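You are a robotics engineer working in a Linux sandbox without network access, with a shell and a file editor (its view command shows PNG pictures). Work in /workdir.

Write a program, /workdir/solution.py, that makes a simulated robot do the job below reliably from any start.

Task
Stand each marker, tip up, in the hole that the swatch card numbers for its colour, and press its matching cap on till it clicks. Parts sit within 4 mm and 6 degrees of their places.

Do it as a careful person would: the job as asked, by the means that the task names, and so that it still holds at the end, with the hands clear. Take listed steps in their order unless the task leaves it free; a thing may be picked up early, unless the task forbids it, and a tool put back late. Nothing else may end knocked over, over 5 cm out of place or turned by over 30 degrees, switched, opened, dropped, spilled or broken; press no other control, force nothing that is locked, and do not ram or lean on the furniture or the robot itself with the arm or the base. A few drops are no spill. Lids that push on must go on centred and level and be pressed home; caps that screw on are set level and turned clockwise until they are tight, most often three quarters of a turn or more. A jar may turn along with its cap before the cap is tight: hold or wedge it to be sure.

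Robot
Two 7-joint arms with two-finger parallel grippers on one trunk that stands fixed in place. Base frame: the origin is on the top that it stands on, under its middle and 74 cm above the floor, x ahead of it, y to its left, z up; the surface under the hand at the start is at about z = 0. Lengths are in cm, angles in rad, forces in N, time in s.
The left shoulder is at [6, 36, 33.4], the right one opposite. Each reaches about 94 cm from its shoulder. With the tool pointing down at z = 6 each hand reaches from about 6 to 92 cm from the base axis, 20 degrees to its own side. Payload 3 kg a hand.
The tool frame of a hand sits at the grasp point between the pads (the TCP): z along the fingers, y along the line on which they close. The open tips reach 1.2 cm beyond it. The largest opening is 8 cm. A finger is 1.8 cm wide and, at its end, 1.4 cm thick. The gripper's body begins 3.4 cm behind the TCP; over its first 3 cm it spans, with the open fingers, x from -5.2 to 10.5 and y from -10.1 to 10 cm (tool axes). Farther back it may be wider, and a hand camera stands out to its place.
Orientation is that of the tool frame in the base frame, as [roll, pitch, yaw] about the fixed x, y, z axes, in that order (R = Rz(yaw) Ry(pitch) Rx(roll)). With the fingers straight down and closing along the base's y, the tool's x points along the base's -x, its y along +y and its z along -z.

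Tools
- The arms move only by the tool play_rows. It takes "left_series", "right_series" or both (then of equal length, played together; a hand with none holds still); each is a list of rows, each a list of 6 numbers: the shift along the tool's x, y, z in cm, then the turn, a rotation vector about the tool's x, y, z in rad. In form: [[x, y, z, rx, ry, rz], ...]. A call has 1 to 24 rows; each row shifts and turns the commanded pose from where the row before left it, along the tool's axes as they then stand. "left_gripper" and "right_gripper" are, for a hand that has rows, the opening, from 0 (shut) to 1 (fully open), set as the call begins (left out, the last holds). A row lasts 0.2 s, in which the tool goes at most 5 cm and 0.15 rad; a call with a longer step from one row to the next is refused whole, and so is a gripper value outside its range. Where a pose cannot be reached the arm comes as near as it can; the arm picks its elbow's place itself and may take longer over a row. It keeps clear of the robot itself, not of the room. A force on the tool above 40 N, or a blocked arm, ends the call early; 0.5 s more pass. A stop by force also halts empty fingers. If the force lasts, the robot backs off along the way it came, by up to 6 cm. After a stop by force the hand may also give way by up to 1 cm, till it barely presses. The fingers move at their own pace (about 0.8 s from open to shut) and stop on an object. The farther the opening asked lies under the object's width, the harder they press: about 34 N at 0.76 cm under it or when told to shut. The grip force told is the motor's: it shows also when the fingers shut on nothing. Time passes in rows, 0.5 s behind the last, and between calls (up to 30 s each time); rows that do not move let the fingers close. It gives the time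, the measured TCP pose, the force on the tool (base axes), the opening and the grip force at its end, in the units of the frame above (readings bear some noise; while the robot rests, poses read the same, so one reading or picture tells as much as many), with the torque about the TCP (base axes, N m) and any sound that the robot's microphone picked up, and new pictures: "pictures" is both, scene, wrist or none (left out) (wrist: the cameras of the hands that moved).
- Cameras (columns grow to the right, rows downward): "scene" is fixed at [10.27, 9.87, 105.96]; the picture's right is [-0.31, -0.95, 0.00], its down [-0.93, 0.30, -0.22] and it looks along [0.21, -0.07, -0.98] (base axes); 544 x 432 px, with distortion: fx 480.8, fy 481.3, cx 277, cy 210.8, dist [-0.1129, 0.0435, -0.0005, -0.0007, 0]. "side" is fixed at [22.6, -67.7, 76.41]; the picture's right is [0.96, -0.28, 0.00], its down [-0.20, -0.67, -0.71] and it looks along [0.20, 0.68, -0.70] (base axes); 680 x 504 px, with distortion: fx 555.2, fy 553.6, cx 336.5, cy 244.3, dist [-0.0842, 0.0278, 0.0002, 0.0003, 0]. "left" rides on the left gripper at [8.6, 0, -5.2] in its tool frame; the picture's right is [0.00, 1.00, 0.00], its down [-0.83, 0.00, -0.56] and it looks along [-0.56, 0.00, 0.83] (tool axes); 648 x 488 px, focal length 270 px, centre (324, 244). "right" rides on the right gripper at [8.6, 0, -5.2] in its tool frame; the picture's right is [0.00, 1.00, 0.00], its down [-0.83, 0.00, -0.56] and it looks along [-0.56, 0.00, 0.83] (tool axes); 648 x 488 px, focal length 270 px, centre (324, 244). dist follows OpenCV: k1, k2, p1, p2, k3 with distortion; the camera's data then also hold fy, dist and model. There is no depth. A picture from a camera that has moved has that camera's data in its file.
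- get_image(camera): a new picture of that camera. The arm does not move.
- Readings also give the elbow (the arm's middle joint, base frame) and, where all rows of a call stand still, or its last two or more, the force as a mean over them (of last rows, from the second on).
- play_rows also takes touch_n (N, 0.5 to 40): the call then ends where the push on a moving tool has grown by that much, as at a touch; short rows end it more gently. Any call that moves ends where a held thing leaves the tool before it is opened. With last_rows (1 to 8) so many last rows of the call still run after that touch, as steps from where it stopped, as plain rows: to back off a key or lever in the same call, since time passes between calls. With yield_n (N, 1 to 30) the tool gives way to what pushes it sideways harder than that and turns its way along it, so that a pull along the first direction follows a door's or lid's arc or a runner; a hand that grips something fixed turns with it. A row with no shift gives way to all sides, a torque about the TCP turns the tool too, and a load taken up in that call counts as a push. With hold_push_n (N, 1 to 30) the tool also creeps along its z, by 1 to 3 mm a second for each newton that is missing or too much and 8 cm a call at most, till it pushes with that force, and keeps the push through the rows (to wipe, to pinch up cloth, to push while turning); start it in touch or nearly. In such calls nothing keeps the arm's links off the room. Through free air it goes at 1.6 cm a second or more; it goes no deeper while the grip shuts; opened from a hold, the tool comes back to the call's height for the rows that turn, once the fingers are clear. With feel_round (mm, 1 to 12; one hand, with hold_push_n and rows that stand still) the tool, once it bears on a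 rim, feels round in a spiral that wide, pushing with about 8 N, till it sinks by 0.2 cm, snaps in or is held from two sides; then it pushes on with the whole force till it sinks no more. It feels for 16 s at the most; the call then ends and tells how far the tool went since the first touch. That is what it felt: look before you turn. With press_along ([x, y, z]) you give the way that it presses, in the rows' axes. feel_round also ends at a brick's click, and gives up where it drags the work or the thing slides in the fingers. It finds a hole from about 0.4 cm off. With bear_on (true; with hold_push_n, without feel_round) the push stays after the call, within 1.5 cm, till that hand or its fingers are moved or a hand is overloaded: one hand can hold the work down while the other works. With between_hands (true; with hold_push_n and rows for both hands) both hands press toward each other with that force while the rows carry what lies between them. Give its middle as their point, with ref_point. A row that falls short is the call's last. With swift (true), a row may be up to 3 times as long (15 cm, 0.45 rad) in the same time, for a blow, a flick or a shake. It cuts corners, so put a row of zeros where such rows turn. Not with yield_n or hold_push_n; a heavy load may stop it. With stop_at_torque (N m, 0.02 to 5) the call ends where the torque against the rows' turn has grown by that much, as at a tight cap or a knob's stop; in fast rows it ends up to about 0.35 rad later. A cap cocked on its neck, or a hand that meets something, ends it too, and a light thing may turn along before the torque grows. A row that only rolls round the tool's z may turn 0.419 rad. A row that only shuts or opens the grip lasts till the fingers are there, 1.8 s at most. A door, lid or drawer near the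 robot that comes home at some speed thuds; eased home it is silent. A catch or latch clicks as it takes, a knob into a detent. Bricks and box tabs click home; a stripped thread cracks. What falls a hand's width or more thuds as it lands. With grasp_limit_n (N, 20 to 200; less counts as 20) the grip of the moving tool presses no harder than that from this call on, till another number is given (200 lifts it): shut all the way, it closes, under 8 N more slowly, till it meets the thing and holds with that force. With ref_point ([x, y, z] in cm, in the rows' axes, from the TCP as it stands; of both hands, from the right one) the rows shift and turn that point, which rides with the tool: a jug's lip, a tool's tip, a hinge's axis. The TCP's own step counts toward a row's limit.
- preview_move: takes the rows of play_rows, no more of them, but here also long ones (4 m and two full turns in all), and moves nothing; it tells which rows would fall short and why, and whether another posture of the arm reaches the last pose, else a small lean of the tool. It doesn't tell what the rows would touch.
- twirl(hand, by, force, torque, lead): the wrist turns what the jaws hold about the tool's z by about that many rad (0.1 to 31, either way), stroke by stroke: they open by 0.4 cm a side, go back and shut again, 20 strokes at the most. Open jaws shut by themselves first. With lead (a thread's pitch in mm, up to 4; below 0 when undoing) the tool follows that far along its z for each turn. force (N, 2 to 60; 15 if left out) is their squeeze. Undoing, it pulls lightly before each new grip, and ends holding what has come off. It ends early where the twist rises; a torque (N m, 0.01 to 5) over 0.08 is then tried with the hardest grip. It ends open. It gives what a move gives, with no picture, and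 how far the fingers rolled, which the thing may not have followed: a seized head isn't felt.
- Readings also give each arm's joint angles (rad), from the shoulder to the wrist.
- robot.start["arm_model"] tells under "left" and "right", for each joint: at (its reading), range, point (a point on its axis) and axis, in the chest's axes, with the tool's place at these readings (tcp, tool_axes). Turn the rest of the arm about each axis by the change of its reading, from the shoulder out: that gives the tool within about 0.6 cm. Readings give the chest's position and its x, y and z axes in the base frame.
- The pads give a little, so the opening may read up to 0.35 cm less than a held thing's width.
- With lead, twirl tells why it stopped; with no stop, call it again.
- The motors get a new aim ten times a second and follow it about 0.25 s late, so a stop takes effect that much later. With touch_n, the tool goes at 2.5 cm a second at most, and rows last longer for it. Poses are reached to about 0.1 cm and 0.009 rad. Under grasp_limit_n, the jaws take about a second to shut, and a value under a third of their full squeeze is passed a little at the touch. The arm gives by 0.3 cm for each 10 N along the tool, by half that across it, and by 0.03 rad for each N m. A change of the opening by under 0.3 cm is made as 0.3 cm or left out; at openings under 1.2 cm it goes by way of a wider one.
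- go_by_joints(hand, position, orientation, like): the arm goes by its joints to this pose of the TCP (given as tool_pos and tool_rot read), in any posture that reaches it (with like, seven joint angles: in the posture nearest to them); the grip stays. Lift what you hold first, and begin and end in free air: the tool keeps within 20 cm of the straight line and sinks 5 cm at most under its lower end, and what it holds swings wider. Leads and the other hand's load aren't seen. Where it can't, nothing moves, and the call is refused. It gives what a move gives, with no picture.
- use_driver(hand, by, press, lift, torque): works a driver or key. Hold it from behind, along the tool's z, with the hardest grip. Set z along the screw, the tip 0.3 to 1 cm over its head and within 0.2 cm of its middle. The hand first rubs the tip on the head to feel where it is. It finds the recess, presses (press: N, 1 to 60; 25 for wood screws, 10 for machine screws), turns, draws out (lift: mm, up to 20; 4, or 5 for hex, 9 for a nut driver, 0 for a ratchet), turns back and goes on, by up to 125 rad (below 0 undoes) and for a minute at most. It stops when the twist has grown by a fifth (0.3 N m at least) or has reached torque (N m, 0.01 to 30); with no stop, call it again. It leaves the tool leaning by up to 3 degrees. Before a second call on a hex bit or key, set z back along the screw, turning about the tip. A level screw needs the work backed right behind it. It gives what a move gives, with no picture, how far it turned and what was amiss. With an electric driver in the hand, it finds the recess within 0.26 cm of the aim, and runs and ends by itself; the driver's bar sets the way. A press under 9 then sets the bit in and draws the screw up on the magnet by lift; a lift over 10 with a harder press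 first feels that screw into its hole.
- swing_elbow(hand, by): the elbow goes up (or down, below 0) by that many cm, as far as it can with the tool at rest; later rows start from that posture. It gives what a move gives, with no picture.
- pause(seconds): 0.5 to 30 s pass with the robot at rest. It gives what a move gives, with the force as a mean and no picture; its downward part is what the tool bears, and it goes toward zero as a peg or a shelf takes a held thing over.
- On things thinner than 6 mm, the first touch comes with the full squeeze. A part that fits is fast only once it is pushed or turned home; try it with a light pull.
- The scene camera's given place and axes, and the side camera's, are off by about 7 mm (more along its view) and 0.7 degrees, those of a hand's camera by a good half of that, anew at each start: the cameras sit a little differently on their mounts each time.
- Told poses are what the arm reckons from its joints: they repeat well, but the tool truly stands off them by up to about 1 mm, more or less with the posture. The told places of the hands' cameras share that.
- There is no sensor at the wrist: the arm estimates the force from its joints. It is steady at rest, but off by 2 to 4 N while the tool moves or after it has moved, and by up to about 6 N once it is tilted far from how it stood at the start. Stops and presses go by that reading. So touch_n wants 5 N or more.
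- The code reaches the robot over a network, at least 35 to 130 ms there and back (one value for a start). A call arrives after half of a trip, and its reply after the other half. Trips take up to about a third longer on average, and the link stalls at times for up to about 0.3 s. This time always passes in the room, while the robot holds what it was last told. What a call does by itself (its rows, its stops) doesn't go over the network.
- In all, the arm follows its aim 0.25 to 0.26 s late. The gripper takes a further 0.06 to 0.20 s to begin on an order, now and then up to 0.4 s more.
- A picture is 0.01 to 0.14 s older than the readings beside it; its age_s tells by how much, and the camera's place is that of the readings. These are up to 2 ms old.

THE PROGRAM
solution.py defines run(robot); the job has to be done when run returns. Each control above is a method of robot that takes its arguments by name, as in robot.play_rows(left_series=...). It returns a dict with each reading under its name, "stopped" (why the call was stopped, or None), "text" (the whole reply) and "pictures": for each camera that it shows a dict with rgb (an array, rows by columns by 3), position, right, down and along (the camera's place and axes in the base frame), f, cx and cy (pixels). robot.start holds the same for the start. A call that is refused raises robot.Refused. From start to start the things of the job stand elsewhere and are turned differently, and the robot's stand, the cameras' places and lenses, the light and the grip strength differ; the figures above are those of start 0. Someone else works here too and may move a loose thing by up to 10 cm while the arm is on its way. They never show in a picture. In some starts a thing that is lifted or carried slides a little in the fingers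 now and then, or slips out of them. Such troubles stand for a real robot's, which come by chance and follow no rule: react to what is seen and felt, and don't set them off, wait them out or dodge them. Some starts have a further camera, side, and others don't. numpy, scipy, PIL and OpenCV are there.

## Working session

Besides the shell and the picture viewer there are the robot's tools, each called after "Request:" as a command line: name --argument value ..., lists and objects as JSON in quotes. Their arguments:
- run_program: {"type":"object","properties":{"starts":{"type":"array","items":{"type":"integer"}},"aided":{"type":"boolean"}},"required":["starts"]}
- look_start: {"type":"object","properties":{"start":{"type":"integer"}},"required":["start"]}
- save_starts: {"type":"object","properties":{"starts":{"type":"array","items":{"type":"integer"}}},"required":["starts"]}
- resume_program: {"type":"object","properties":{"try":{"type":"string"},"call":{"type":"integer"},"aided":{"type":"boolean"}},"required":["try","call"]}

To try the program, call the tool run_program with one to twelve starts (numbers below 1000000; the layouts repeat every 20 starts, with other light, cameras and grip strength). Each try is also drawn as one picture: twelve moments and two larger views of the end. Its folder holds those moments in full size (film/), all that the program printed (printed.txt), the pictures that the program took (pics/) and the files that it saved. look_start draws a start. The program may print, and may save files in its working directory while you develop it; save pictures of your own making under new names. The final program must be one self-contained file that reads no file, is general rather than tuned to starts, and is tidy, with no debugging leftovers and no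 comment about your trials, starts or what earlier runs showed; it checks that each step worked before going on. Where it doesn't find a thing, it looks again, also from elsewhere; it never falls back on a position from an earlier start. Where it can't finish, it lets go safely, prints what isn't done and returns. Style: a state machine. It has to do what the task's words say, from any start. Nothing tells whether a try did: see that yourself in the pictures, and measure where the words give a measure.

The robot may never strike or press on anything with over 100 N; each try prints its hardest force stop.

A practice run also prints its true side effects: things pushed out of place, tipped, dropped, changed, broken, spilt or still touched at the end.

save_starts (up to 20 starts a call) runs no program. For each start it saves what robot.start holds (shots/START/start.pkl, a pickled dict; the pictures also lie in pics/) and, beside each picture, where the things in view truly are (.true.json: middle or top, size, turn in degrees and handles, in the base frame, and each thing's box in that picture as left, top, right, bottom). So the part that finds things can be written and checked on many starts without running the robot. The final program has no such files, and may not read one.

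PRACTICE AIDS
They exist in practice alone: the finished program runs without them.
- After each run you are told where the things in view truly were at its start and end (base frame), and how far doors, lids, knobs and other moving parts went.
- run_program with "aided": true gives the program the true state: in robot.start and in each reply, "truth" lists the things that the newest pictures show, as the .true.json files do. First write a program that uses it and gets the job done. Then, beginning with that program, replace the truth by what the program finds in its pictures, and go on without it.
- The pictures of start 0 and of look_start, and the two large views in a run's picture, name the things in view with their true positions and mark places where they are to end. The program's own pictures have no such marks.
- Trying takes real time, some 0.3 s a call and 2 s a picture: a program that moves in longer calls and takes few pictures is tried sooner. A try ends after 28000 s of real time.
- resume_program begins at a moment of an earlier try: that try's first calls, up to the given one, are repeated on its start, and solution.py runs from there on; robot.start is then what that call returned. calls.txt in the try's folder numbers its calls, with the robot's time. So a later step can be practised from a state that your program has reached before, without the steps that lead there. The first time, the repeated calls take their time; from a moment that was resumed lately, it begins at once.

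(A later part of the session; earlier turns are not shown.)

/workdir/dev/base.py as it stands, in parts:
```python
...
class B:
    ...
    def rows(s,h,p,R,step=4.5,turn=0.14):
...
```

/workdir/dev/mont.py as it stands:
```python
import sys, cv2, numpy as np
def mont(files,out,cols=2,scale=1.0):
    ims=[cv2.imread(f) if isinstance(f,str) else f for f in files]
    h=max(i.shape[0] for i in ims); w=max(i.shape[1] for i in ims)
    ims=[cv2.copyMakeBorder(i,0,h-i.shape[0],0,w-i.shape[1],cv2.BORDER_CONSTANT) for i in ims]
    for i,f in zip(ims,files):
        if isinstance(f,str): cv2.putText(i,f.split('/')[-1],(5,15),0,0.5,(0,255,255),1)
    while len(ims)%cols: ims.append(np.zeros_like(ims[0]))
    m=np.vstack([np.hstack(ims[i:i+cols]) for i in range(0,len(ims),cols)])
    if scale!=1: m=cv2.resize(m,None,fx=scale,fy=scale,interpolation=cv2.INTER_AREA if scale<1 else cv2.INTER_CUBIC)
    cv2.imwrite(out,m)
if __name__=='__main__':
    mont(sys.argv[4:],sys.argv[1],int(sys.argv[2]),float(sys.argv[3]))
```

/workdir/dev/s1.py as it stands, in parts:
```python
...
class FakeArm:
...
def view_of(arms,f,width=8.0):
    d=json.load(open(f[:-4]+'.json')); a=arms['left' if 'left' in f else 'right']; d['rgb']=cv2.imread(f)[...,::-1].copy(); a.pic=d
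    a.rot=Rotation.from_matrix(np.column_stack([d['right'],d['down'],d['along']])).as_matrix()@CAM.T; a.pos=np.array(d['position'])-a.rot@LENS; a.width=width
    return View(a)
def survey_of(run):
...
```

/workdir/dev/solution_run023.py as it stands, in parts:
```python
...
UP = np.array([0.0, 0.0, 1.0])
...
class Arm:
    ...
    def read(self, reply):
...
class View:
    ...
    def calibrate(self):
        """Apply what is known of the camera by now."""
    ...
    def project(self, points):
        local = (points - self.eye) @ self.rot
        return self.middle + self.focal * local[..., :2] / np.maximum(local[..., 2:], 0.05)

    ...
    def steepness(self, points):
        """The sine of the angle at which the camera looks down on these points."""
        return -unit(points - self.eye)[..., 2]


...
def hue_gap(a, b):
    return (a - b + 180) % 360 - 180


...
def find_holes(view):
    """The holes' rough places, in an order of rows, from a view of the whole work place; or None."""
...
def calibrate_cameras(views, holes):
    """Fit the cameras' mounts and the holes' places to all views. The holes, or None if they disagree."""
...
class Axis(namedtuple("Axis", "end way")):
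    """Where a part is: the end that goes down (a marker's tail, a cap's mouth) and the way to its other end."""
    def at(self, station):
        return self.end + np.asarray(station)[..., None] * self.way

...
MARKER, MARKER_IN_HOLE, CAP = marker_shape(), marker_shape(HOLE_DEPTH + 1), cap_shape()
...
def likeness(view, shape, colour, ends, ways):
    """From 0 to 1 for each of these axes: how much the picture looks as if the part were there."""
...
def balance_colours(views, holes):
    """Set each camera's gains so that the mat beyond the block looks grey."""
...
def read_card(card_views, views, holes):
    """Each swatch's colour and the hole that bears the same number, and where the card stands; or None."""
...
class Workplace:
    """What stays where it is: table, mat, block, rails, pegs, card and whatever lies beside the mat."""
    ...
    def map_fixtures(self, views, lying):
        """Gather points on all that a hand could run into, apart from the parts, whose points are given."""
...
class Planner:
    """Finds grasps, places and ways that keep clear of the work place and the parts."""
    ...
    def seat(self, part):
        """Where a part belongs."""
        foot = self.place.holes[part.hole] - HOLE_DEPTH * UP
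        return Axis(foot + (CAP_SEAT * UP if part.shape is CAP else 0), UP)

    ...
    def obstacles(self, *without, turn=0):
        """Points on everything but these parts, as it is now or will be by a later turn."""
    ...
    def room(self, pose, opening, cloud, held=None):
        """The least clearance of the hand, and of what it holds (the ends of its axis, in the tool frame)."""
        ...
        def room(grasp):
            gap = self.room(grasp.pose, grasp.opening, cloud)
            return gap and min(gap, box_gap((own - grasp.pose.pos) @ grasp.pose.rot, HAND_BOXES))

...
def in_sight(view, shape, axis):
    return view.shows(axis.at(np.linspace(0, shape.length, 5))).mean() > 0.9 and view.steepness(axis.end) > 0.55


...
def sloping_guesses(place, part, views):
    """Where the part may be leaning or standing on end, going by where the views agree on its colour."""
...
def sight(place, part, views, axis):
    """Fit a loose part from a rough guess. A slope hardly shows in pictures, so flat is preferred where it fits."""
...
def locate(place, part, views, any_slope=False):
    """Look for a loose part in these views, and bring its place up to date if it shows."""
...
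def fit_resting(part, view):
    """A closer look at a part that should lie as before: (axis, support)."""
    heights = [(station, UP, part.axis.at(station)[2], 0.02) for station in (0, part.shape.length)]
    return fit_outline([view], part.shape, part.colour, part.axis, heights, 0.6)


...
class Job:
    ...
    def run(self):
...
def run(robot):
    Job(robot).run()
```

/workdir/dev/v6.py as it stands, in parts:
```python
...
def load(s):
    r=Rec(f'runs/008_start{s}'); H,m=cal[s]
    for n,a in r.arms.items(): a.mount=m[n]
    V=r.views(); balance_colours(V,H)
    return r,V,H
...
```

```bash
cd /workdir && sed -n 1,80p dev/wedge.py; echo ------; sed -n 1,60p dev/faults.py; echo -----; sed -n 1,60p dev/u6.py; ls dev/cache | head -30
```

```text
# ---- practice only: hard cases of my own making
_W_={}
def _setup(s):
    if not _W_:
        key=abs(s.robot.start['right_tool_pos'][1]*1000+s.robot.start['left_tool_pos'][0]*37000)
        g=np.random.default_rng(int(key)); P=s.planner
        near=[c for c in s.caps if P.turn(c)==1]; far=[c for c in s.caps if P.turn(c)==3]; g.shuffle(near); g.shuffle(far)
        off=np.allclose(s.robot.start['left_tool_pos'],_SKIP_,atol=0.02)
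        _W_.update(g=g,wedge=set() if off else {near[0],far[0]},pinch=set() if off else {near[1],near[2],far[1],far[2],far[3]},late=None if off else near[3],now=None)
        turn=P.turn; P.turn=lambda p:3 if p is _W_['late'] else turn(p)
        _log('    SETUP',[_nm(c) for c in _W_['wedge']],[_nm(c) for c in _W_['pinch']],_nm(_W_['late']))
    return _W_
_choose=Job.choose
def _ch2(s):
    W=_setup(s); r=_choose(s); P=s.planner; c=s.part; g=W['g']; W['now']=None
    if r is not State.APPROACH or c.shape is not CAP or not c.marker.home or not c.flat: return r
    if c in W['wedge']:
        lean=-25 if P.turn(c)==3 else -15
        t=P.find_grasp(c,c.axis,[(0,grasp_by_ends(c.axis,lean,1.25,0.3,side)) for side in (1,-1)],P.obstacles(c),lambda t:True)
        if t: W['now']=c; s.grasp,s.arm,s.relay=t,t.arm,True; _log('    WEDGE',_nm(c),_F(t.pose))
        else:
            t=P.moving_grasp(c)
            if t and c.tries<2: s.grasp,s.arm,s.relay=t,t.arm,True
    elif c in W['pinch']:
        W['pinch'].discard(c); rims=g.random()<0.6
        def fam(p,a):
            L=[t for _,t in awkward_grasps(p,a) if (0.35<end_cover(t)<0.45 if rims else abs(t.grip.way[1])<0.6 and abs(-t.grip.end@t.grip.way-2.3)>1.9)]
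            return [(0,L[i]) for i in g.permutation(len(L))]
        t=P.moving_grasp(c,grasps=fam)
        if t: s.grasp,s.arm,s.relay=t,t.arm,True; _log('    PINCH',_nm(c),_F(t.pose),'way %.0f st %.1f cover %.2f'%(np.degrees(np.arcsin(min(1,abs(t.grip.way[1])))),-t.grip.end@t.grip.way,end_cover(t)))
    return r
Job.choose=_ch2
_lay=Job.lay_down
def _lay2(s):
    W=_W_; c=s.part
    if W['now'] is not c: return _lay(s)
    W['now']=None; W['wedge'].discard(c); place=s.place
    xy=np.array([place.block[1,0]+0.62+1.25,place.middle@place.axes[1]+s.arm.side*W['g'].uniform(0,6)])@place.axes
    pose=s.arm.wound(Pose(xy+(place.mat_z+0.7+finger_reach(s.grasp.pose.tilt)-0.55)*UP,heading_of(place.axes[0]),s.grasp.pose.tilt))
    s.travel(s.arm,pose.raised(4).shifted(1.0*place.axes[0])); s.shift(s.arm,pose.raised(0.4).shifted(1.0*place.axes[0]),step=1.0); s.arm.feel(pose.raised(0.2),step=0.2); s.arm.feel(s.arm.pose.raised(-0.2),step=0.2)
    s.let_go(laid_level(c,s.held_axis(),place.mat_z+0.7),5); _log('    WEDGED',_nm(c),c.axis.at(2.3)-place.middle); return State.SEARCH
Job.lay_down=_lay2
------

# ---- practice only: faults of my own making
_F_={'rng':None}
def _faults(job):
    if _F_['rng'] is None:
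        g=_F_['rng']=np.random.default_rng(int(abs(job.robot.start['right_tool_pos'][1]*1000+job.robot.start['left_tool_pos'][0]*37000)))
        o=g.permutation(8); _F_.update(drop={job.markers[o[0]],job.markers[o[1]],job.caps[o[2]]},tamp={job.caps[o[3]]},miss={job.caps[o[4]],job.caps[o[5]]})
    return _F_
_carry=Job.carry
def _c2(s):
    F=_faults(s); _F_['armed']=s.part in F['drop']; F['drop'].discard(s.part)
    try: return _carry(s)
    finally: _F_['armed']=False
Job.carry=_c2
_fly=Arm.fly
def _fly2(s,goal):
    if _F_.get('armed') and s is _R[0].job.arm and _R[0].job.grip is not None and np.linalg.norm((goal.pos-s.pose.pos)[:2])>3:
        _F_['armed']=False; share=_F_['rng'].uniform(0,0.9); _fly(s,s.pose.towards(goal,share)); s.set_fingers(2.2); s.set_fingers(0.0)
        _log('    FAULT drop',_nm(_R[0].job.part),'share %.1f'%share,_F(s.pose)); return False
    return _fly(s,goal)
Arm.fly=_fly2
_press=Job.press
def _pr2(s):
    F=_faults(s)
    if s.part in F['tamp']:
        F['tamp'].discard(s.part); seat=s.planner.seat(s.part); m=s.part.marker; _log('    FAULT unpressed',_nm(s.part))
        s.stands(m,*s.line_up(m.axis.at(14.3),1.6,0.3))
        if s.thread(m.axis.at(NOSE),2.05,0.95):
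            s.arm.feel(s.upright_at(seat.end+0.6*UP),step=0.3); s.let_go(seat,4.5); return State.CONFIRM
        s.lift_to(17.6)
    _F_['off']=s.part in F['miss']; F['miss'].discard(s.part)
    return _press(s)
Job.press=_pr2
_thread=Job.thread
def _t2(s,ledge,height,depth):
    if _F_.pop('off',False):
        d=_F_['rng'].choice([-.9,-.6,.6,.9]); ledge=ledge+d*direction(s.heading); _log('    FAULT miss',_nm(s.part),d)
    return _thread(s,ledge,height,depth)
Job.thread=_t2
-----
# which planned grasps would swivel a part into a fixture, on the real surveys
import sys,time; argv=sys.argv[1:]; sys.argv=sys.argv[:1]
exec(open('/workdir/dev/s1.py').read().split("if __name__")[0])
NAME={1:'red',23:'ora',52:'yel',108:'gre',183:'tea',228:'blu',276:'vio',339:'pin'}
for run in argv:
    W,views,cards,M,K,lying,arms,fs=survey_of(run); W.map_fixtures(views,lying)
    class R: pass
    r=R(); r.start=pickle.load(open(f'/workdir/shots/{int(run.split("start")[1])%20}/start.pkl','rb'))
    j=Job(r); j.place=W; j.markers,j.caps=M,K; P=j.planner=Planner(W,j.arms,M+K); out=[]; t=time.time()
    for p in M+K:
        p.name=NAME[min(NAME,key=lambda h:abs(hue_gap(h,p.colour.hue)))]
        if p.axis is None: p.axis=P.seat(p); p.home=True
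        p.sure=True; p.flat=abs(p.axis.way[2])<0.01
    while True:
        st=j.choose()
        if st is State.SEARCH: out.append('S(%s)'%j.part.name); continue
        if st is not State.APPROACH: break
        p,g=j.part,j.grasp; p.tries+=1; room=P.room(g.pose,g.opening,P.obstacles(p))
        a=g.grip.from_frame(g.pose.pos,g.pose.rot); e=np.array([0.7,p.shape.length-0.7]); skew=hue_gap(heading_of(a.way),heading_of(p.axis.way))
        if abs(skew)>2 or room<0.35: out.append('%s%s(%s skew %.0f room %.2f fix %.2f>%.2f);'%(p.shape.name[0],p.name,'relay' if j.relay else 'work',skew,room,line_gap(W.points,*p.axis.at(e)),line_gap(W.points,*a.at(e))))
        if j.relay:
            pose,spot=next(P.lay_bys(p,g.arm,g.grip,g.width)); p.axis=laid_level(p,g.grip.from_frame(pose.pos,pose.rot),spot.end[2]); p.flat=True
        else: p.axis=P.seat(p); p.home=True
    print(run[4:],'%.0fs'%(time.time()-t),' '.join(out),'LEFT '+str([p.name for p in M+K if not p.home]) if any(not p.home for p in M+K) else '',flush=True)
012_start18.pkl
012_start2.pkl
012_start25.pkl
012_start31.pkl
012_start34.pkl
012_start35.pkl
012_start4.pkl
012_start56.pkl
012_start6.pkl
012_start9.pkl
013_start60.pkl
013_start62.pkl
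013_start65.pkl
013_start67.pkl
013_start68.pkl
013_start69.pkl
013_start71.pkl
013_start73.pkl
013_start74.pkl
013_start75.pkl
013_start76.pkl
013_start79.pkl
015_start81.pkl
015_start83.pkl
015_start84.pkl
015_start86.pkl
015_start87.pkl
015_start89.pkl
015_start90.pkl
015_start92.pkl
```

```bash
cd /workdir && R=runs/023_start147/pics; python3 dev/mont.py dev/m1.png 3 0.8 $R/341_right.png $R/343_right.png $R/346_right.png $R/1200_left.png $R/1210_left.png $R/1212_left.png; sed -n '/^32[0-9] /,/^34[0-9] /p' runs/023_start147/calls.txt | head -30; head -3 runs/023_start147/calls.txt; cat dev/s1.py | head -50
```

```text
320 560.5 s go_by_joints
321 561.7 s play_rows
322 562.9 s go_by_joints
323 563.9 s play_rows
324 566.8 s play_rows
325 568.7 s go_by_joints
326 570.3 s play_rows
327 572.1 s play_rows
328 572.2 s get_image
329 575.1 s play_rows
330 576.1 s go_by_joints
331 577.1 s play_rows
332 577.2 s get_image
333 579.9 s play_rows
334 580.9 s play_rows
335 581.0 s get_image
336 583.0 s play_rows
337 585.0 s play_rows
338 586.2 s go_by_joints
339 587.2 s play_rows
340 587.3 s get_image
1 1.2 s play_rows
2 2.4 s play_rows
3 4.8 s play_rows
# the survey of any run, rebuilt from its saved pictures alone
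import glob,json,os,sys,pickle
exec(open('/workdir/solution.py').read().split('# ---- practice only')[0])
np.set_printoptions(precision=2,suppress=True,linewidth=200)
class FakeArm:
    def __init__(s,n): s.name=n; s.mount=np.zeros(6); s.gains=np.ones(3); s.width=8.0
    def picture(s): return s.pic
CAM=np.array([[0,1,0],[-0.83,0,-0.56],[-0.56,0,0.83]]).T; CAM=Rotation.from_matrix(CAM).as_matrix()
def view_of(arms,f,width=8.0):
    d=json.load(open(f[:-4]+'.json')); a=arms['left' if 'left' in f else 'right']; d['rgb']=cv2.imread(f)[...,::-1].copy(); a.pic=d
    a.rot=Rotation.from_matrix(np.column_stack([d['right'],d['down'],d['along']])).as_matrix()@CAM.T; a.pos=np.array(d['position'])-a.rot@LENS; a.width=width
    return View(a)
def survey_of(run):
    fs=sorted((f for f in glob.glob(f'/workdir/runs/{run}/pics/*.png') if not os.path.basename(f).startswith('000_')),key=lambda f:int(os.path.basename(f).split('_')[0]))
    arms={n:FakeArm(n) for n in('left','right')}; V=[view_of(arms,f) for f in fs[:13]]
    cards=[V[1],V[7]]; views=[v for v in V if v not in cards]
    holes=calibrate_cameras(views,find_holes(V[0])); balance_colours(views,holes)
    for v in cards: v.calibrate()
    card=read_card(cards,views,holes); W=Workplace(views,holes,card)
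    M=[Part(MARKER,c,h) for c,h in zip(card.colours,card.holes)]; K=[Part(CAP,m.colour,m.hole,m) for m in M]
    cache_f=f'/workdir/dev/cache/{run}.pkl'
    if os.path.exists(cache_f):
        for p,a in zip(M+K,pickle.load(open(cache_f,'rb'))): p.axis=a and Axis(*a)
    else:
        for p in M+K: locate(W,p,views+cards)
        os.makedirs('/workdir/dev/cache',exist_ok=True); pickle.dump([p.axis and tuple(p.axis) for p in M+K],open(cache_f,'wb'))
    lying=np.concatenate([p.points() for p in M+K if p.axis])
    return W,views,cards,M,K,lying,arms,fs
def pegs_of(W,views,lying):
    P=W.woodwork(views,lying); top=P[np.abs(P[:,2]-W.mat_z-PEG_HEIGHT)<0.01]
    return P,(top.reshape(-1,8,3).mean(axis=1)-W.middle)@W.axes.T
if __name__=='__main__':
    for run in sys.argv[1:]:
        W,views,cards,M,K,lying,arms,fs=survey_of(run); P,pegs=pegs_of(W,views,lying)
        print(run,len(pegs),' '.join('(%.1f,%.1f)'%tuple(p) for p in pegs[np.argsort(pegs[:,1])]),flush=True)
```

View /workdir/dev/m1.png

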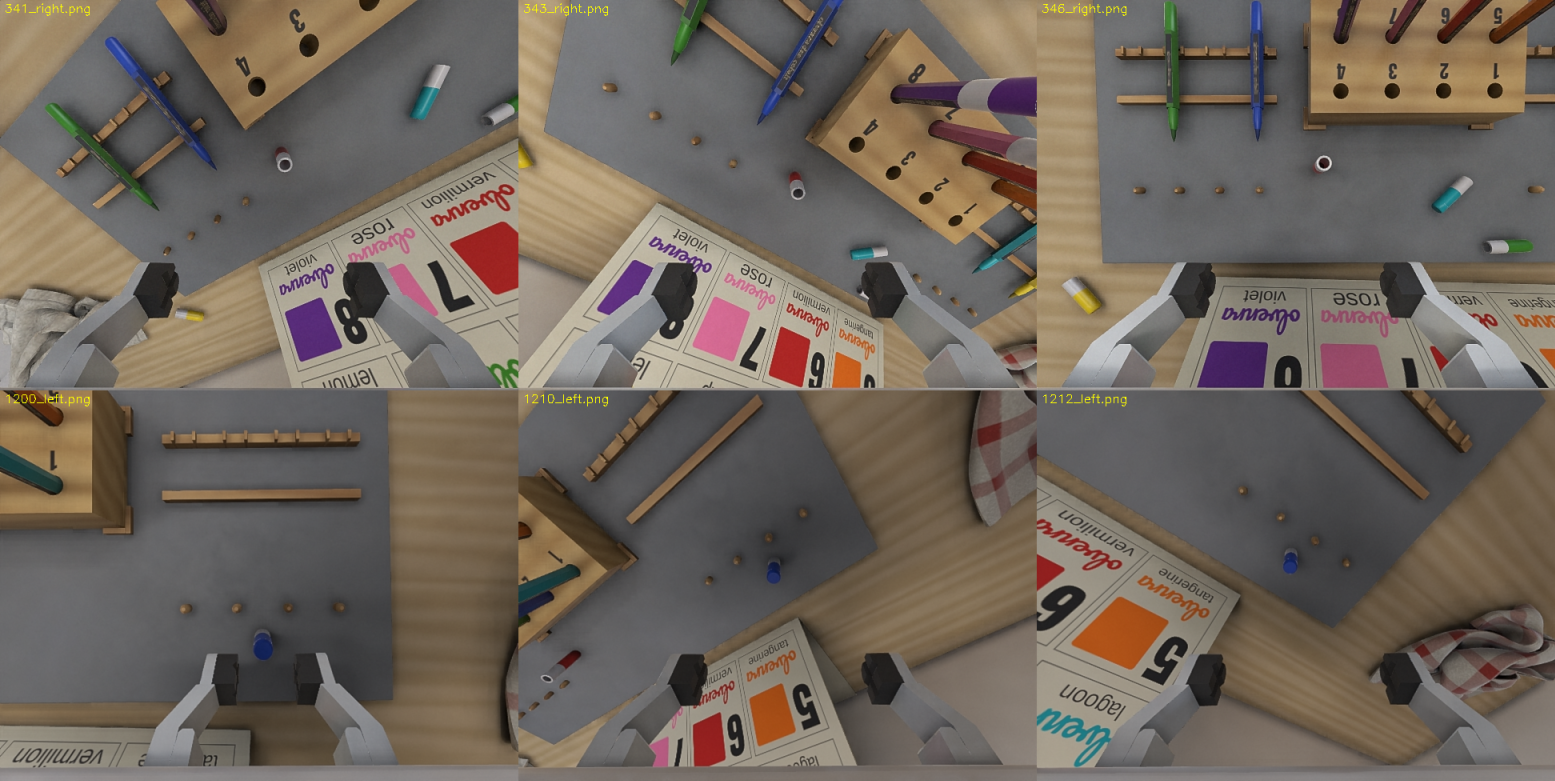

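```bash
cd /workdir && R=runs/023_start154/pics; ls $R | grep png | awk -F_ '$1>=590' | tr '\n' ' '; python3 dev/mont.py dev/m1.png 2 1.0 $R/598_right.png $(ls $R/*.png | awk -F/ '{split($NF,a,"_"); if (a[1]>=608 && a[1]<=620) print $0}' | head -3); sed -n 545,575p runs/023_start154/calls.txt | tr '\n' ';'
```

```text
594_right.png 598_right.png 608_right.png 610_right.png 613_right.png 615_right.png 624_left.png 633_right.png 635_right.png 637_right.png 639_right.png 647_left.png 657_right.png 659_right.png 661_right.png 663_right.png 671_left.png 545 924.9 s get_image;546 925.9 s play_rows;547 928.9 s play_rows;548 930.0 s play_rows;549 931.6 s play_rows;550 933.6 s play_rows;551 935.2 s play_rows;552 937.0 s play_rows;553 938.2 s play_rows;554 943.0 s play_rows;555 943.1 s get_image;556 945.9 s play_rows;557 945.9 s get_image;558 949.7 s play_rows;559 950.7 s play_rows;560 950.7 s get_image;561 953.5 s play_rows;562 953.7 s get_image;563 956.3 s play_rows;564 958.6 s play_rows;565 960.1 s go_by_joints;566 961.1 s play_rows;567 964.3 s play_rows;568 965.7 s go_by_joints;569 967.1 s play_rows;570 967.1 s get_image;571 968.8 s play_rows;572 972.1 s play_rows;573 973.4 s go_by_joints;574 974.4 s play_rows;575 977.4 s play_rows;
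```

View /workdir/dev/m1.png

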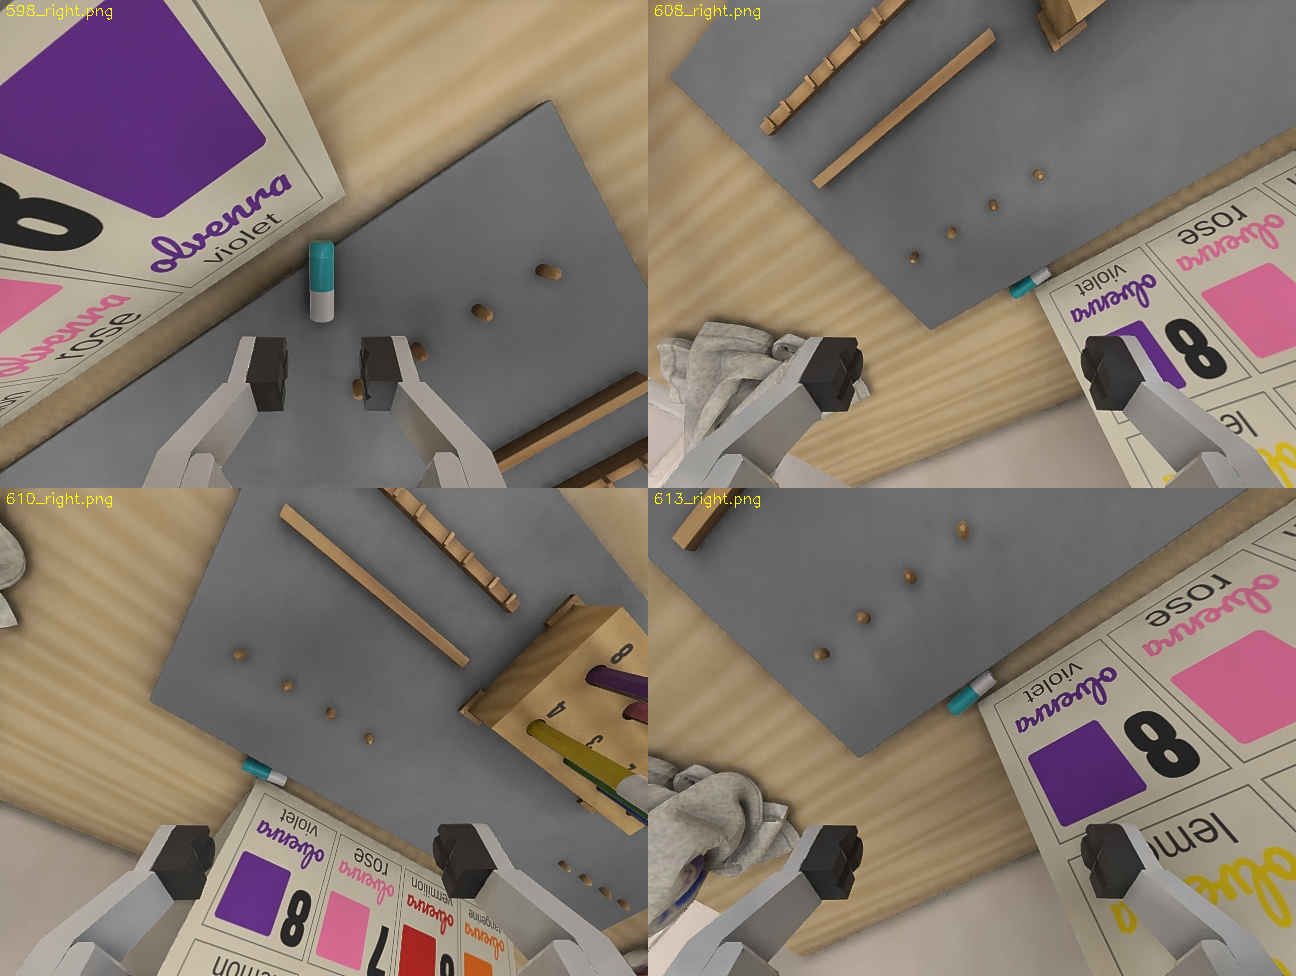

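```bash
cd /workdir && cat > dev/w1.py <<'E'
import sys,time; argv=sys.argv[1:]; sys.argv=sys.argv[:1]
exec(open('/workdir/dev/s1.py').read().split("if __name__")[0])
NAME={1:'red',23:'ora',52:'yel',108:'gre',183:'tea',228:'blu',276:'vio',339:'pin'}
def setup(run):
    W,views,cards,M,K,lying,arms,fs=survey_of(run); W.map_fixtures(views,lying)
    class R: pass
    r=R(); r.start=pickle.load(open(f'/workdir/shots/{int(run.split("start")[1])%20}/start.pkl','rb'))
    j=Job(r); j.place=W; j.markers,j.caps=M,K; P=j.planner=Planner(W,j.arms,M+K); j.by={}
    for p in M+K:
        p.name=p.shape.name[0]+NAME[min(NAME,key=lambda h:abs(hue_gap(h,p.colour.hue)))]; j.by[p.name]=p
    j.V=lambda *ns,width=8.0:[view_of(arms,glob.glob(f'/workdir/runs/{run}/pics/{n:03d}_*.png')[0],width) for n in ns]
    j.views=views; j.cards=cards
    return j
if __name__=='__main__' and not argv:
    j=setup('023_start154'); W,P=j.place,j.planner; c=j.by['ctea']
    for p in P.parts:
        if p is not c: p.axis=P.seat(p); p.home=True
    c.sure=False
    V=j.V(608,610,613,615)
    for n in (2,3,4):
        c.sure=False; locate(W,c,V[:n],True); print(n,c.sure,c.flat,c.axis.at(2.3),c.axis.way)
    print('mat',W.mat,W.axes,W.mat_z,W.table_z); cd=W.card; print(cd.middle,cd.right,cd.up,cd.half_width,cd.half_height)
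    print('foot',cd.middle-cd.up*(cd.middle[2]-W.table_z)/cd.up[2])
    for g in (moving_grasps,awkward_grasps):
        L=[(P.room(t.pose,t.opening,P.obstacles(c)),cost,t) for cost,t in g(c,c.axis)]
        L.sort(key=lambda a:-a[0]); print(g.__name__,len(L))
        for r,cost,t in L[:6]: print('  %.2f %.2f'%(r,cost),t.pose,t.opening)
E
time python3 dev/w1.py
cat > dev/w2.py <<'E'
import sys; sys.argv=sys.argv[:1]+['x']
exec(open('/workdir/dev/w1.py').read().split("if __name__=='__main__' and")[0])
j=setup('023_start147'); W,P=j.place,j.planner
for name,ns,true in (('cred',(341,343,346),Axis(np.array([41.4,-19.3,5.7]),-UP)),('cblu',(1210,1212,1215,1218),Axis(np.array([46.8,12.7,1.1]),UP))):
    c=j.by[name]; V=j.V(*ns)
    for n in range(2,len(V)+1):
        G=sloping_guesses(W,c,V[:n]); print(name,n,[(g.at(2.3),g.way) for g in G])
        for g in G+[true]:
            s=sight(W,c,V[:n],g); print('    ',s.axis.at(2.3),s.axis.way,'%.2f'%s.support,s.flat,s.stereo,[round(float(likeness(v,CAP,c.colour,*g)[0]),2) for v in V[:n]])
E
time python3 dev/w2.py
```

```text
2 True True [ 48.51 -22.01   0.68] [ 0.08 -1.    0.  ]
3 True True [ 48.51 -22.02   0.68] [ 0.09 -1.   -0.  ]
4 True True [ 48.51 -22.02   0.68] [ 0.1  -0.99 -0.  ]
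mat [[ 17.95 -34.29]
 [ 47.45  33.46]] [[ 1.  0. -0.]
 [-0.  1. -0.]] 1.080888447979989 -0.019111552020011136
[57.84 -1.36 14.3 ] [-0.02 -1.    0.  ] [ 0.5  -0.01  0.87] 21.44231416188415 16.28398895715771
foot [49.57 -1.17 -0.02]
moving_grasps 1120
  0.00 0.00 Pose(pos=array([ 48.51, -22.02,   1.35]), az=95.77419258798038, tilt=np.float64(0.03094709819753052)) 2.5
  0.00 0.00 Pose(pos=array([ 48.51, -22.02,   1.35]), az=-84.22580741201962, tilt=np.float64(-0.03094709819753052)) 2.5
  0.00 0.05 Pose(pos=array([ 48.51, -22.02,   1.54]), az=95.77419258798038, tilt=np.float64(-14.969052901802469)) 2.5
  0.00 0.05 Pose(pos=array([ 48.51, -22.02,   1.54]), az=-84.22580741201962, tilt=np.float64(-15.030947098197531)) 2.5
  0.00 0.05 Pose(pos=array([ 48.51, -22.02,   1.54]), az=95.77419258798038, tilt=np.float64(15.030947098197531)) 2.5
  0.00 0.05 Pose(pos=array([ 48.51, -22.02,   1.54]), az=-84.22580741201962, tilt=np.float64(14.969052901802469)) 2.5
awkward_grasps 3021
  0.00 0.00 Pose(pos=array([ 48.51, -22.02,   1.33]), az=-174.2258074120196, tilt=0) 5.199999999999999
  0.00 0.00 Pose(pos=array([ 48.51, -22.02,   1.33]), az=5.77419258798038, tilt=0) 5.199999999999999
  0.00 0.03 Pose(pos=array([ 48.51, -22.02,   1.39]), az=-174.2258074120196, tilt=-4) 5.199999999999999
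  0.00 0.03 Pose(pos=array([ 48.51, -22.02,   1.39]), az=5.77419258798038, tilt=-4) 5.199999999999999
  0.00 0.03 Pose(pos=array([ 48.51, -22.02,   1.39]), az=-174.2258074120196, tilt=4) 5.199999999999999
  0.00 0.03 Pose(pos=array([ 48.51, -22.02,   1.39]), az=5.77419258798038, tilt=4) 5.199999999999999
cred 2 [(array([ 41.01, -19.25,   2.69]), array([ 0.,  0., -1.])), (array([ 41.01, -19.25,   2.69]), array([ 0.,  0., -1.]))]
     [ 41.35 -19.3    3.34] [-0.01 -0.01 -1.  ] 0.00 False False [0.39, 0.54]
     [ 41.35 -19.3    3.34] [-0.01 -0.01 -1.  ] 0.00 False False [0.39, 0.54]
     [ 41.34 -19.31   3.38] [-0.01 -0.01 -1.  ] 0.00 False False [0.0, 0.08]
cred 3 [(array([29.16, -8.34,  7.64]), array([ 0.43,  0.25, -0.87])), (array([29.11, -8.23,  7.64]), array([ 0.48,  0.13, -0.87]))]
     [28.72 -8.3   7.69] [ 0.44  0.44 -0.79] 0.00 False False [0.0, 0.29, 0.03]
     [29.11 -8.23  7.64] [ 0.48  0.13 -0.87] 0.00 False False [0.0, 0.26, 0.03]
     [ 41.44 -19.23   3.24] [-0.04 -0.04 -1.  ] 0.00 False False [0.0, 0.08, 0.0]
cblu 2 [(array([47.4 , 12.51,  4.59]), array([-0.48,  0.13, -0.87])), (array([47.36, 12.41,  4.59]), array([-0.43,  0.25, -0.87]))]
     [47.3  12.83  5.95] [-0.45 -0.19 -0.87] 0.37 False True [0.97, 0.78]
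     [47.54 12.24  5.03] [-0.46  0.26 -0.85] 0.44 False True [0.98, 0.71]
     [46.82 12.67  3.48] [ 0.01 -0.01  1.  ] 0.00 False False [0.04, 0.04]
cblu 3 [(array([47.55, 12.41,  4.31]), array([-0.43,  0.25, -0.87])), (array([47.33, 12.02,  4.17]), array([-0.18,  0.68, -0.71]))]
     [47.53 12.94  5.23] [-0.47 -0.18 -0.86] 0.34 False True [0.93, 0.64, 0.52]
     [47.32 12.82  5.91] [-0.47 -0.19 -0.86] 0.37 False True [0.77, 0.65, 0.61]
     [46.94 12.64  3.31] [ 0.02 -0.01  1.  ] 0.91 False False [0.04, 0.04, 0.3]
cblu 4 [(array([47.  , 12.2 ,  4.84]), array([-0.13,  0.48, -0.87])), (array([47.11, 12.24,  4.84]), array([-0.25,  0.43, -0.87]))]
     [47.56 12.08  4.74] [-0.43  0.33 -0.84] 0.35 False True [0.92, 0.68, 0.66, 0.76]
     [47.55 12.09  4.75] [-0.42  0.32 -0.85] 0.36 False True [0.94, 0.78, 0.54, 0.74]
     [46.91 12.64  3.34] [ 0.02 -0.01  1.  ] 0.91 False False [0.04, 0.04, 0.3, 0.04]
real	1m1.039s
user	1m24.054s
sys	0m1.172s

real	0m49.498s
user	1m10.549s
sys	0m1.285s
```

```bash
cd /workdir && cat > dev/w3.py <<'E'
import sys; sys.argv=sys.argv[:1]+['x']
exec(open('/workdir/dev/w1.py').read().split("if __name__=='__main__' and")[0])
j=setup('023_start147'); W,P=j.place,j.planner
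nums=sorted(int(os.path.basename(f).split('_')[0]) for f in glob.glob('/workdir/runs/023_start147/pics/*.png'))
crops=[]
for name,lo,true in (('cred',341,Axis(np.array([41.37,-19.3,5.68]),-UP)),('cblu',560,Axis(np.array([46.83,12.68,1.08]),UP))):
    c=j.by[name]; rows=[]
    for n in nums:
        if n<lo or n>1300: continue
        v=j.V(n)[0]
        if not in_sight(v,CAP,true) or np.linalg.norm(v.eye-true.end)>36: continue
        th=np.degrees(np.arccos(v.steepness(true.at(2.3))))
        c.axis=Axis(true.end+[0.2,-0.15,0],true.way); ax,sup=fit_resting(c,v)
        u=v.project(true.at(2.3)).astype(int); im=cv2.copyMakeBorder(np.clip(v.raw,0,255).astype(np.uint8)[...,::-1],30,30,30,30,0)[u[1]:u[1]+60,u[0]:u[0]+60]
        im=cv2.resize(im,None,fx=2.5,fy=2.5,interpolation=cv2.INTER_CUBIC); cv2.putText(im,'%d %.0f'%(n,th),(2,12),0,0.45,(0,255,255),1)
        rows.append((th,n,np.linalg.norm(v.eye-true.end),float(likeness(v,CAP,c.colour,*true)[0]),sup,np.linalg.norm(ax.at(2.3)-true.at(2.3)),im))
    rows.sort(key=lambda r:r[0]); rows=rows[::max(1,len(rows)//20)][:20]
    for r in rows: print(name,'th %.0f n %d d %.0f like %.2f sup %.2f err %.2f'%r[:6]); crops.append(r[6])
    while len(crops)%10: crops.append(np.zeros_like(crops[0]))
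cv2.imwrite('/workdir/dev/m1.png',np.vstack([np.hstack(crops[i:i+10]) for i in range(0,len(crops),10)]))
E
cat > dev/w4.py <<'E'
import sys; argv=sys.argv[1:]; sys.argv=sys.argv[:1]
exec(open('/workdir/dev/s1.py').read().split("if __name__")[0])
for run in argv:
    fs=sorted((f for f in glob.glob(f'/workdir/runs/{run}/pics/*.png') if not os.path.basename(f).startswith('000_')),key=lambda f:int(os.path.basename(f).split('_')[0]))
    arms={n:FakeArm(n) for n in('left','right')}; V=[view_of(arms,f) for f in fs[:13]]
    cards=[V[1],V[7]]; views=[v for v in V if v not in cards]
    holes=calibrate_cameras(views,find_holes(V[0])); balance_colours(views,holes)
    for v in cards: v.calibrate()
    cd=read_card(cards,views,holes); W=Workplace(views,holes,cd)
    feet=[cd.middle+s*cd.right-cd.up*(cd.middle[2]-W.table_z)/cd.up[2] for s in (-20,0,20)]
    print(run,'mat',W.mat[:,0]-W.middle@W.axes[0],'foot',np.array(feet)@W.axes[0]-W.middle@W.axes[0],'gutter %.2f'%(feet[1]@W.axes[0]-W.mat[1,0]),'lean %.1f'%np.degrees(np.arcsin(cd.up@W.axes[0])),'z %.2f'%W.table_z,'y %.1f'%((cd.middle-W.middle)@W.axes[1]),flush=True)
E
(python3 dev/w3.py > dev/w3.txt 2>&1 &) ; python3 dev/w4.py $(ls runs | grep -E '^02[13]_'); sleep 5; cat dev/w3.txt
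```

```text
021_start121 mat [-9.5  20.25] foot [21.7  21.75 21.8 ] gutter 1.50 lean 30.1 z 0.01 y -0.1
021_start122 mat [-9.25 20.25] foot [21.2  21.39 21.58] gutter 1.14 lean 30.4 z -0.02 y -0.1
021_start123 mat [-9.25 20.25] foot [21.7  21.55 21.4 ] gutter 1.30 lean 30.0 z -0.02 y -0.1
021_start126 mat [-9.25 20.25] foot [21.38 21.32 21.25] gutter 1.07 lean 30.0 z -0.00 y -0.1
021_start129 mat [-9.25 20.25] foot [21.69 21.72 21.75] gutter 1.47 lean 29.7 z -0.03 y -0.0
021_start131 mat [-9.25 20.25] foot [21.57 21.37 21.17] gutter 1.12 lean 30.2 z 0.00 y -0.1
021_start132 mat [-9.25 20.25] foot [21.83 21.82 21.8 ] gutter 1.57 lean 30.2 z 0.00 y 0.4
021_start133 mat [-9.25 20.25] foot [21.6  21.53 21.46] gutter 1.28 lean 30.0 z 0.00 y -0.1
021_start137 mat [-9.25 20.25] foot [21.43 21.52 21.61] gutter 1.27 lean 30.1 z -0.00 y -0.1
021_start138 mat [-9.25 20.25] foot [22.32 22.57 22.81] gutter 2.32 lean 29.9 z 0.01 y -2.2
021_start152 mat [-9.25 20.25] foot [22.   21.9  21.81] gutter 1.65 lean 30.1 z 0.01 y 0.3
021_start153 mat [-9.25 20.25] foot [21.9  21.73 21.55] gutter 1.48 lean 30.0 z 0.00 y -0.1
023_start140 mat [-9.   20.25] foot [22.49 22.6  22.7 ] gutter 2.35 lean 29.9 z -0.03 y 1.0
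023_start144 mat [-9.25 20.25] foot [22.09 22.35 22.61] gutter 2.10 lean 30.0 z -0.01 y 0.7
023_start145 mat [-9.25 20.25] foot [21.7  21.78 21.86] gutter 1.53 lean 30.5 z 0.06 y -0.1
023_start147 mat [-9.25 20.25] foot [22.77 22.22 21.66] gutter 1.97 lean 30.1 z 0.03 y -0.2
023_start148 mat [-9.25 20.25] foot [22.48 22.04 21.59] gutter 1.79 lean 30.4 z 0.03 y 0.0
023_start150 mat [-8.77 20.25] foot [21.54 21.56 21.57] gutter 1.31 lean 30.0 z 0.01 y -0.1
023_start154 mat [-9.25 20.25] foot [22.88 22.37 21.87] gutter 2.12 lean 30.0 z -0.02 y -0.9
023_start155 mat [-9.25 20.25] foot [22.09 22.06 22.04] gutter 1.81 lean 30.3 z -0.02 y -1.5
023_start156 mat [-9.25 20.25] foot [21.77 22.19 22.6 ] gutter 1.94 lean 29.7 z -0.02 y 0.4
023_start159 mat [-8.75 20.25] foot [21.66 21.62 21.58] gutter 1.37 lean 29.9 z 0.01 y -0.1
023_start172 mat [-9.25 20.25] foot [21.95 21.98 22.  ] gutter 1.73 lean 29.9 z 0.02 y 0.3
023_start192 mat [-9.25 20.25] foot [22.12 22.02 21.93] gutter 1.77 lean 29.6 z -0.08 y 0.4
cred th 6 n 929 d 22 like 0.00 sup 0.46 err 0.81
cred th 6 n 1028 d 22 like 0.02 sup 0.52 err 0.59
cred th 9 n 346 d 20 like 0.01 sup 0.83 err 0.57
cred th 11 n 378 d 19 like 0.00 sup 0.08 err 1.78
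cred th 12 n 771 d 27 like 0.00 sup 0.47 err 0.04
cred th 12 n 834 d 27 like 0.00 sup 0.37 err 0.03
cred th 12 n 400 d 27 like 0.00 sup 0.36 err 0.03
cred th 12 n 594 d 27 like 0.00 sup 0.50 err 0.04
cred th 16 n 375 d 19 like 0.00 sup 0.37 err 0.14
cred th 17 n 1055 d 19 like 0.01 sup 0.49 err 0.02
cred th 18 n 371 d 19 like 0.01 sup 0.56 err 0.03
cred th 18 n 1111 d 22 like 0.03 sup 0.70 err 0.00
cred th 18 n 926 d 22 like 0.02 sup 0.66 err 0.01
cred th 18 n 1025 d 22 like 0.02 sup 0.54 err 0.04
cred th 18 n 924 d 22 like 0.01 sup 0.56 err 0.05
cred th 29 n 1229 d 30 like 0.35 sup 0.72 err 0.14
cred th 29 n 953 d 30 like 0.37 sup 0.72 err 0.16
cred th 29 n 398 d 30 like 0.32 sup 0.72 err 0.15
cred th 29 n 1139 d 30 like 0.32 sup 0.74 err 0.14
cred th 29 n 1066 d 30 like 0.33 sup 0.72 err 0.15
cblu th 7 n 565 d 26 like 0.02 sup 0.64 err 0.99
cblu th 10 n 1297 d 21 like 0.04 sup 0.73 err 0.01
cblu th 10 n 1247 d 21 like 0.04 sup 0.81 err 0.04
cblu th 14 n 1289 d 26 like 0.04 sup 0.78 err 0.06
cblu th 15 n 1200 d 20 like 0.05 sup 0.14 err 0.35
cblu th 16 n 1300 d 28 like 0.04 sup 0.80 err 0.04
cblu th 18 n 571 d 27 like 0.05 sup 0.80 err 1.06
cblu th 19 n 811 d 26 like 0.06 sup 0.00 err 3.02
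cblu th 20 n 560 d 25 like 0.05 sup 0.75 err 1.04
cblu th 21 n 814 d 27 like 0.06 sup 0.85 err 1.01
cblu th 22 n 1210 d 26 like 0.04 sup 0.77 err 0.05
cblu th 28 n 1244 d 35 like 0.12 sup 0.72 err 0.06
cblu th 28 n 1294 d 35 like 0.11 sup 0.74 err 0.03
cblu th 28 n 846 d 35 like 0.06 sup 0.79 err 1.02
cblu th 28 n 1153 d 35 like 0.05 sup 0.80 err 1.03
cblu th 31 n 1255 d 28 like 0.20 sup 0.87 err 0.04
cblu th 36 n 817 d 26 like 0.06 sup 0.91 err 1.04
cblu th 38 n 1215 d 25 like 0.31 sup 0.91 err 0.07
cblu th 42 n 710 d 20 like 0.08 sup 0.92 err 1.01
cblu th 53 n 1090 d 35 like 0.06 sup 0.92 err 1.04
```

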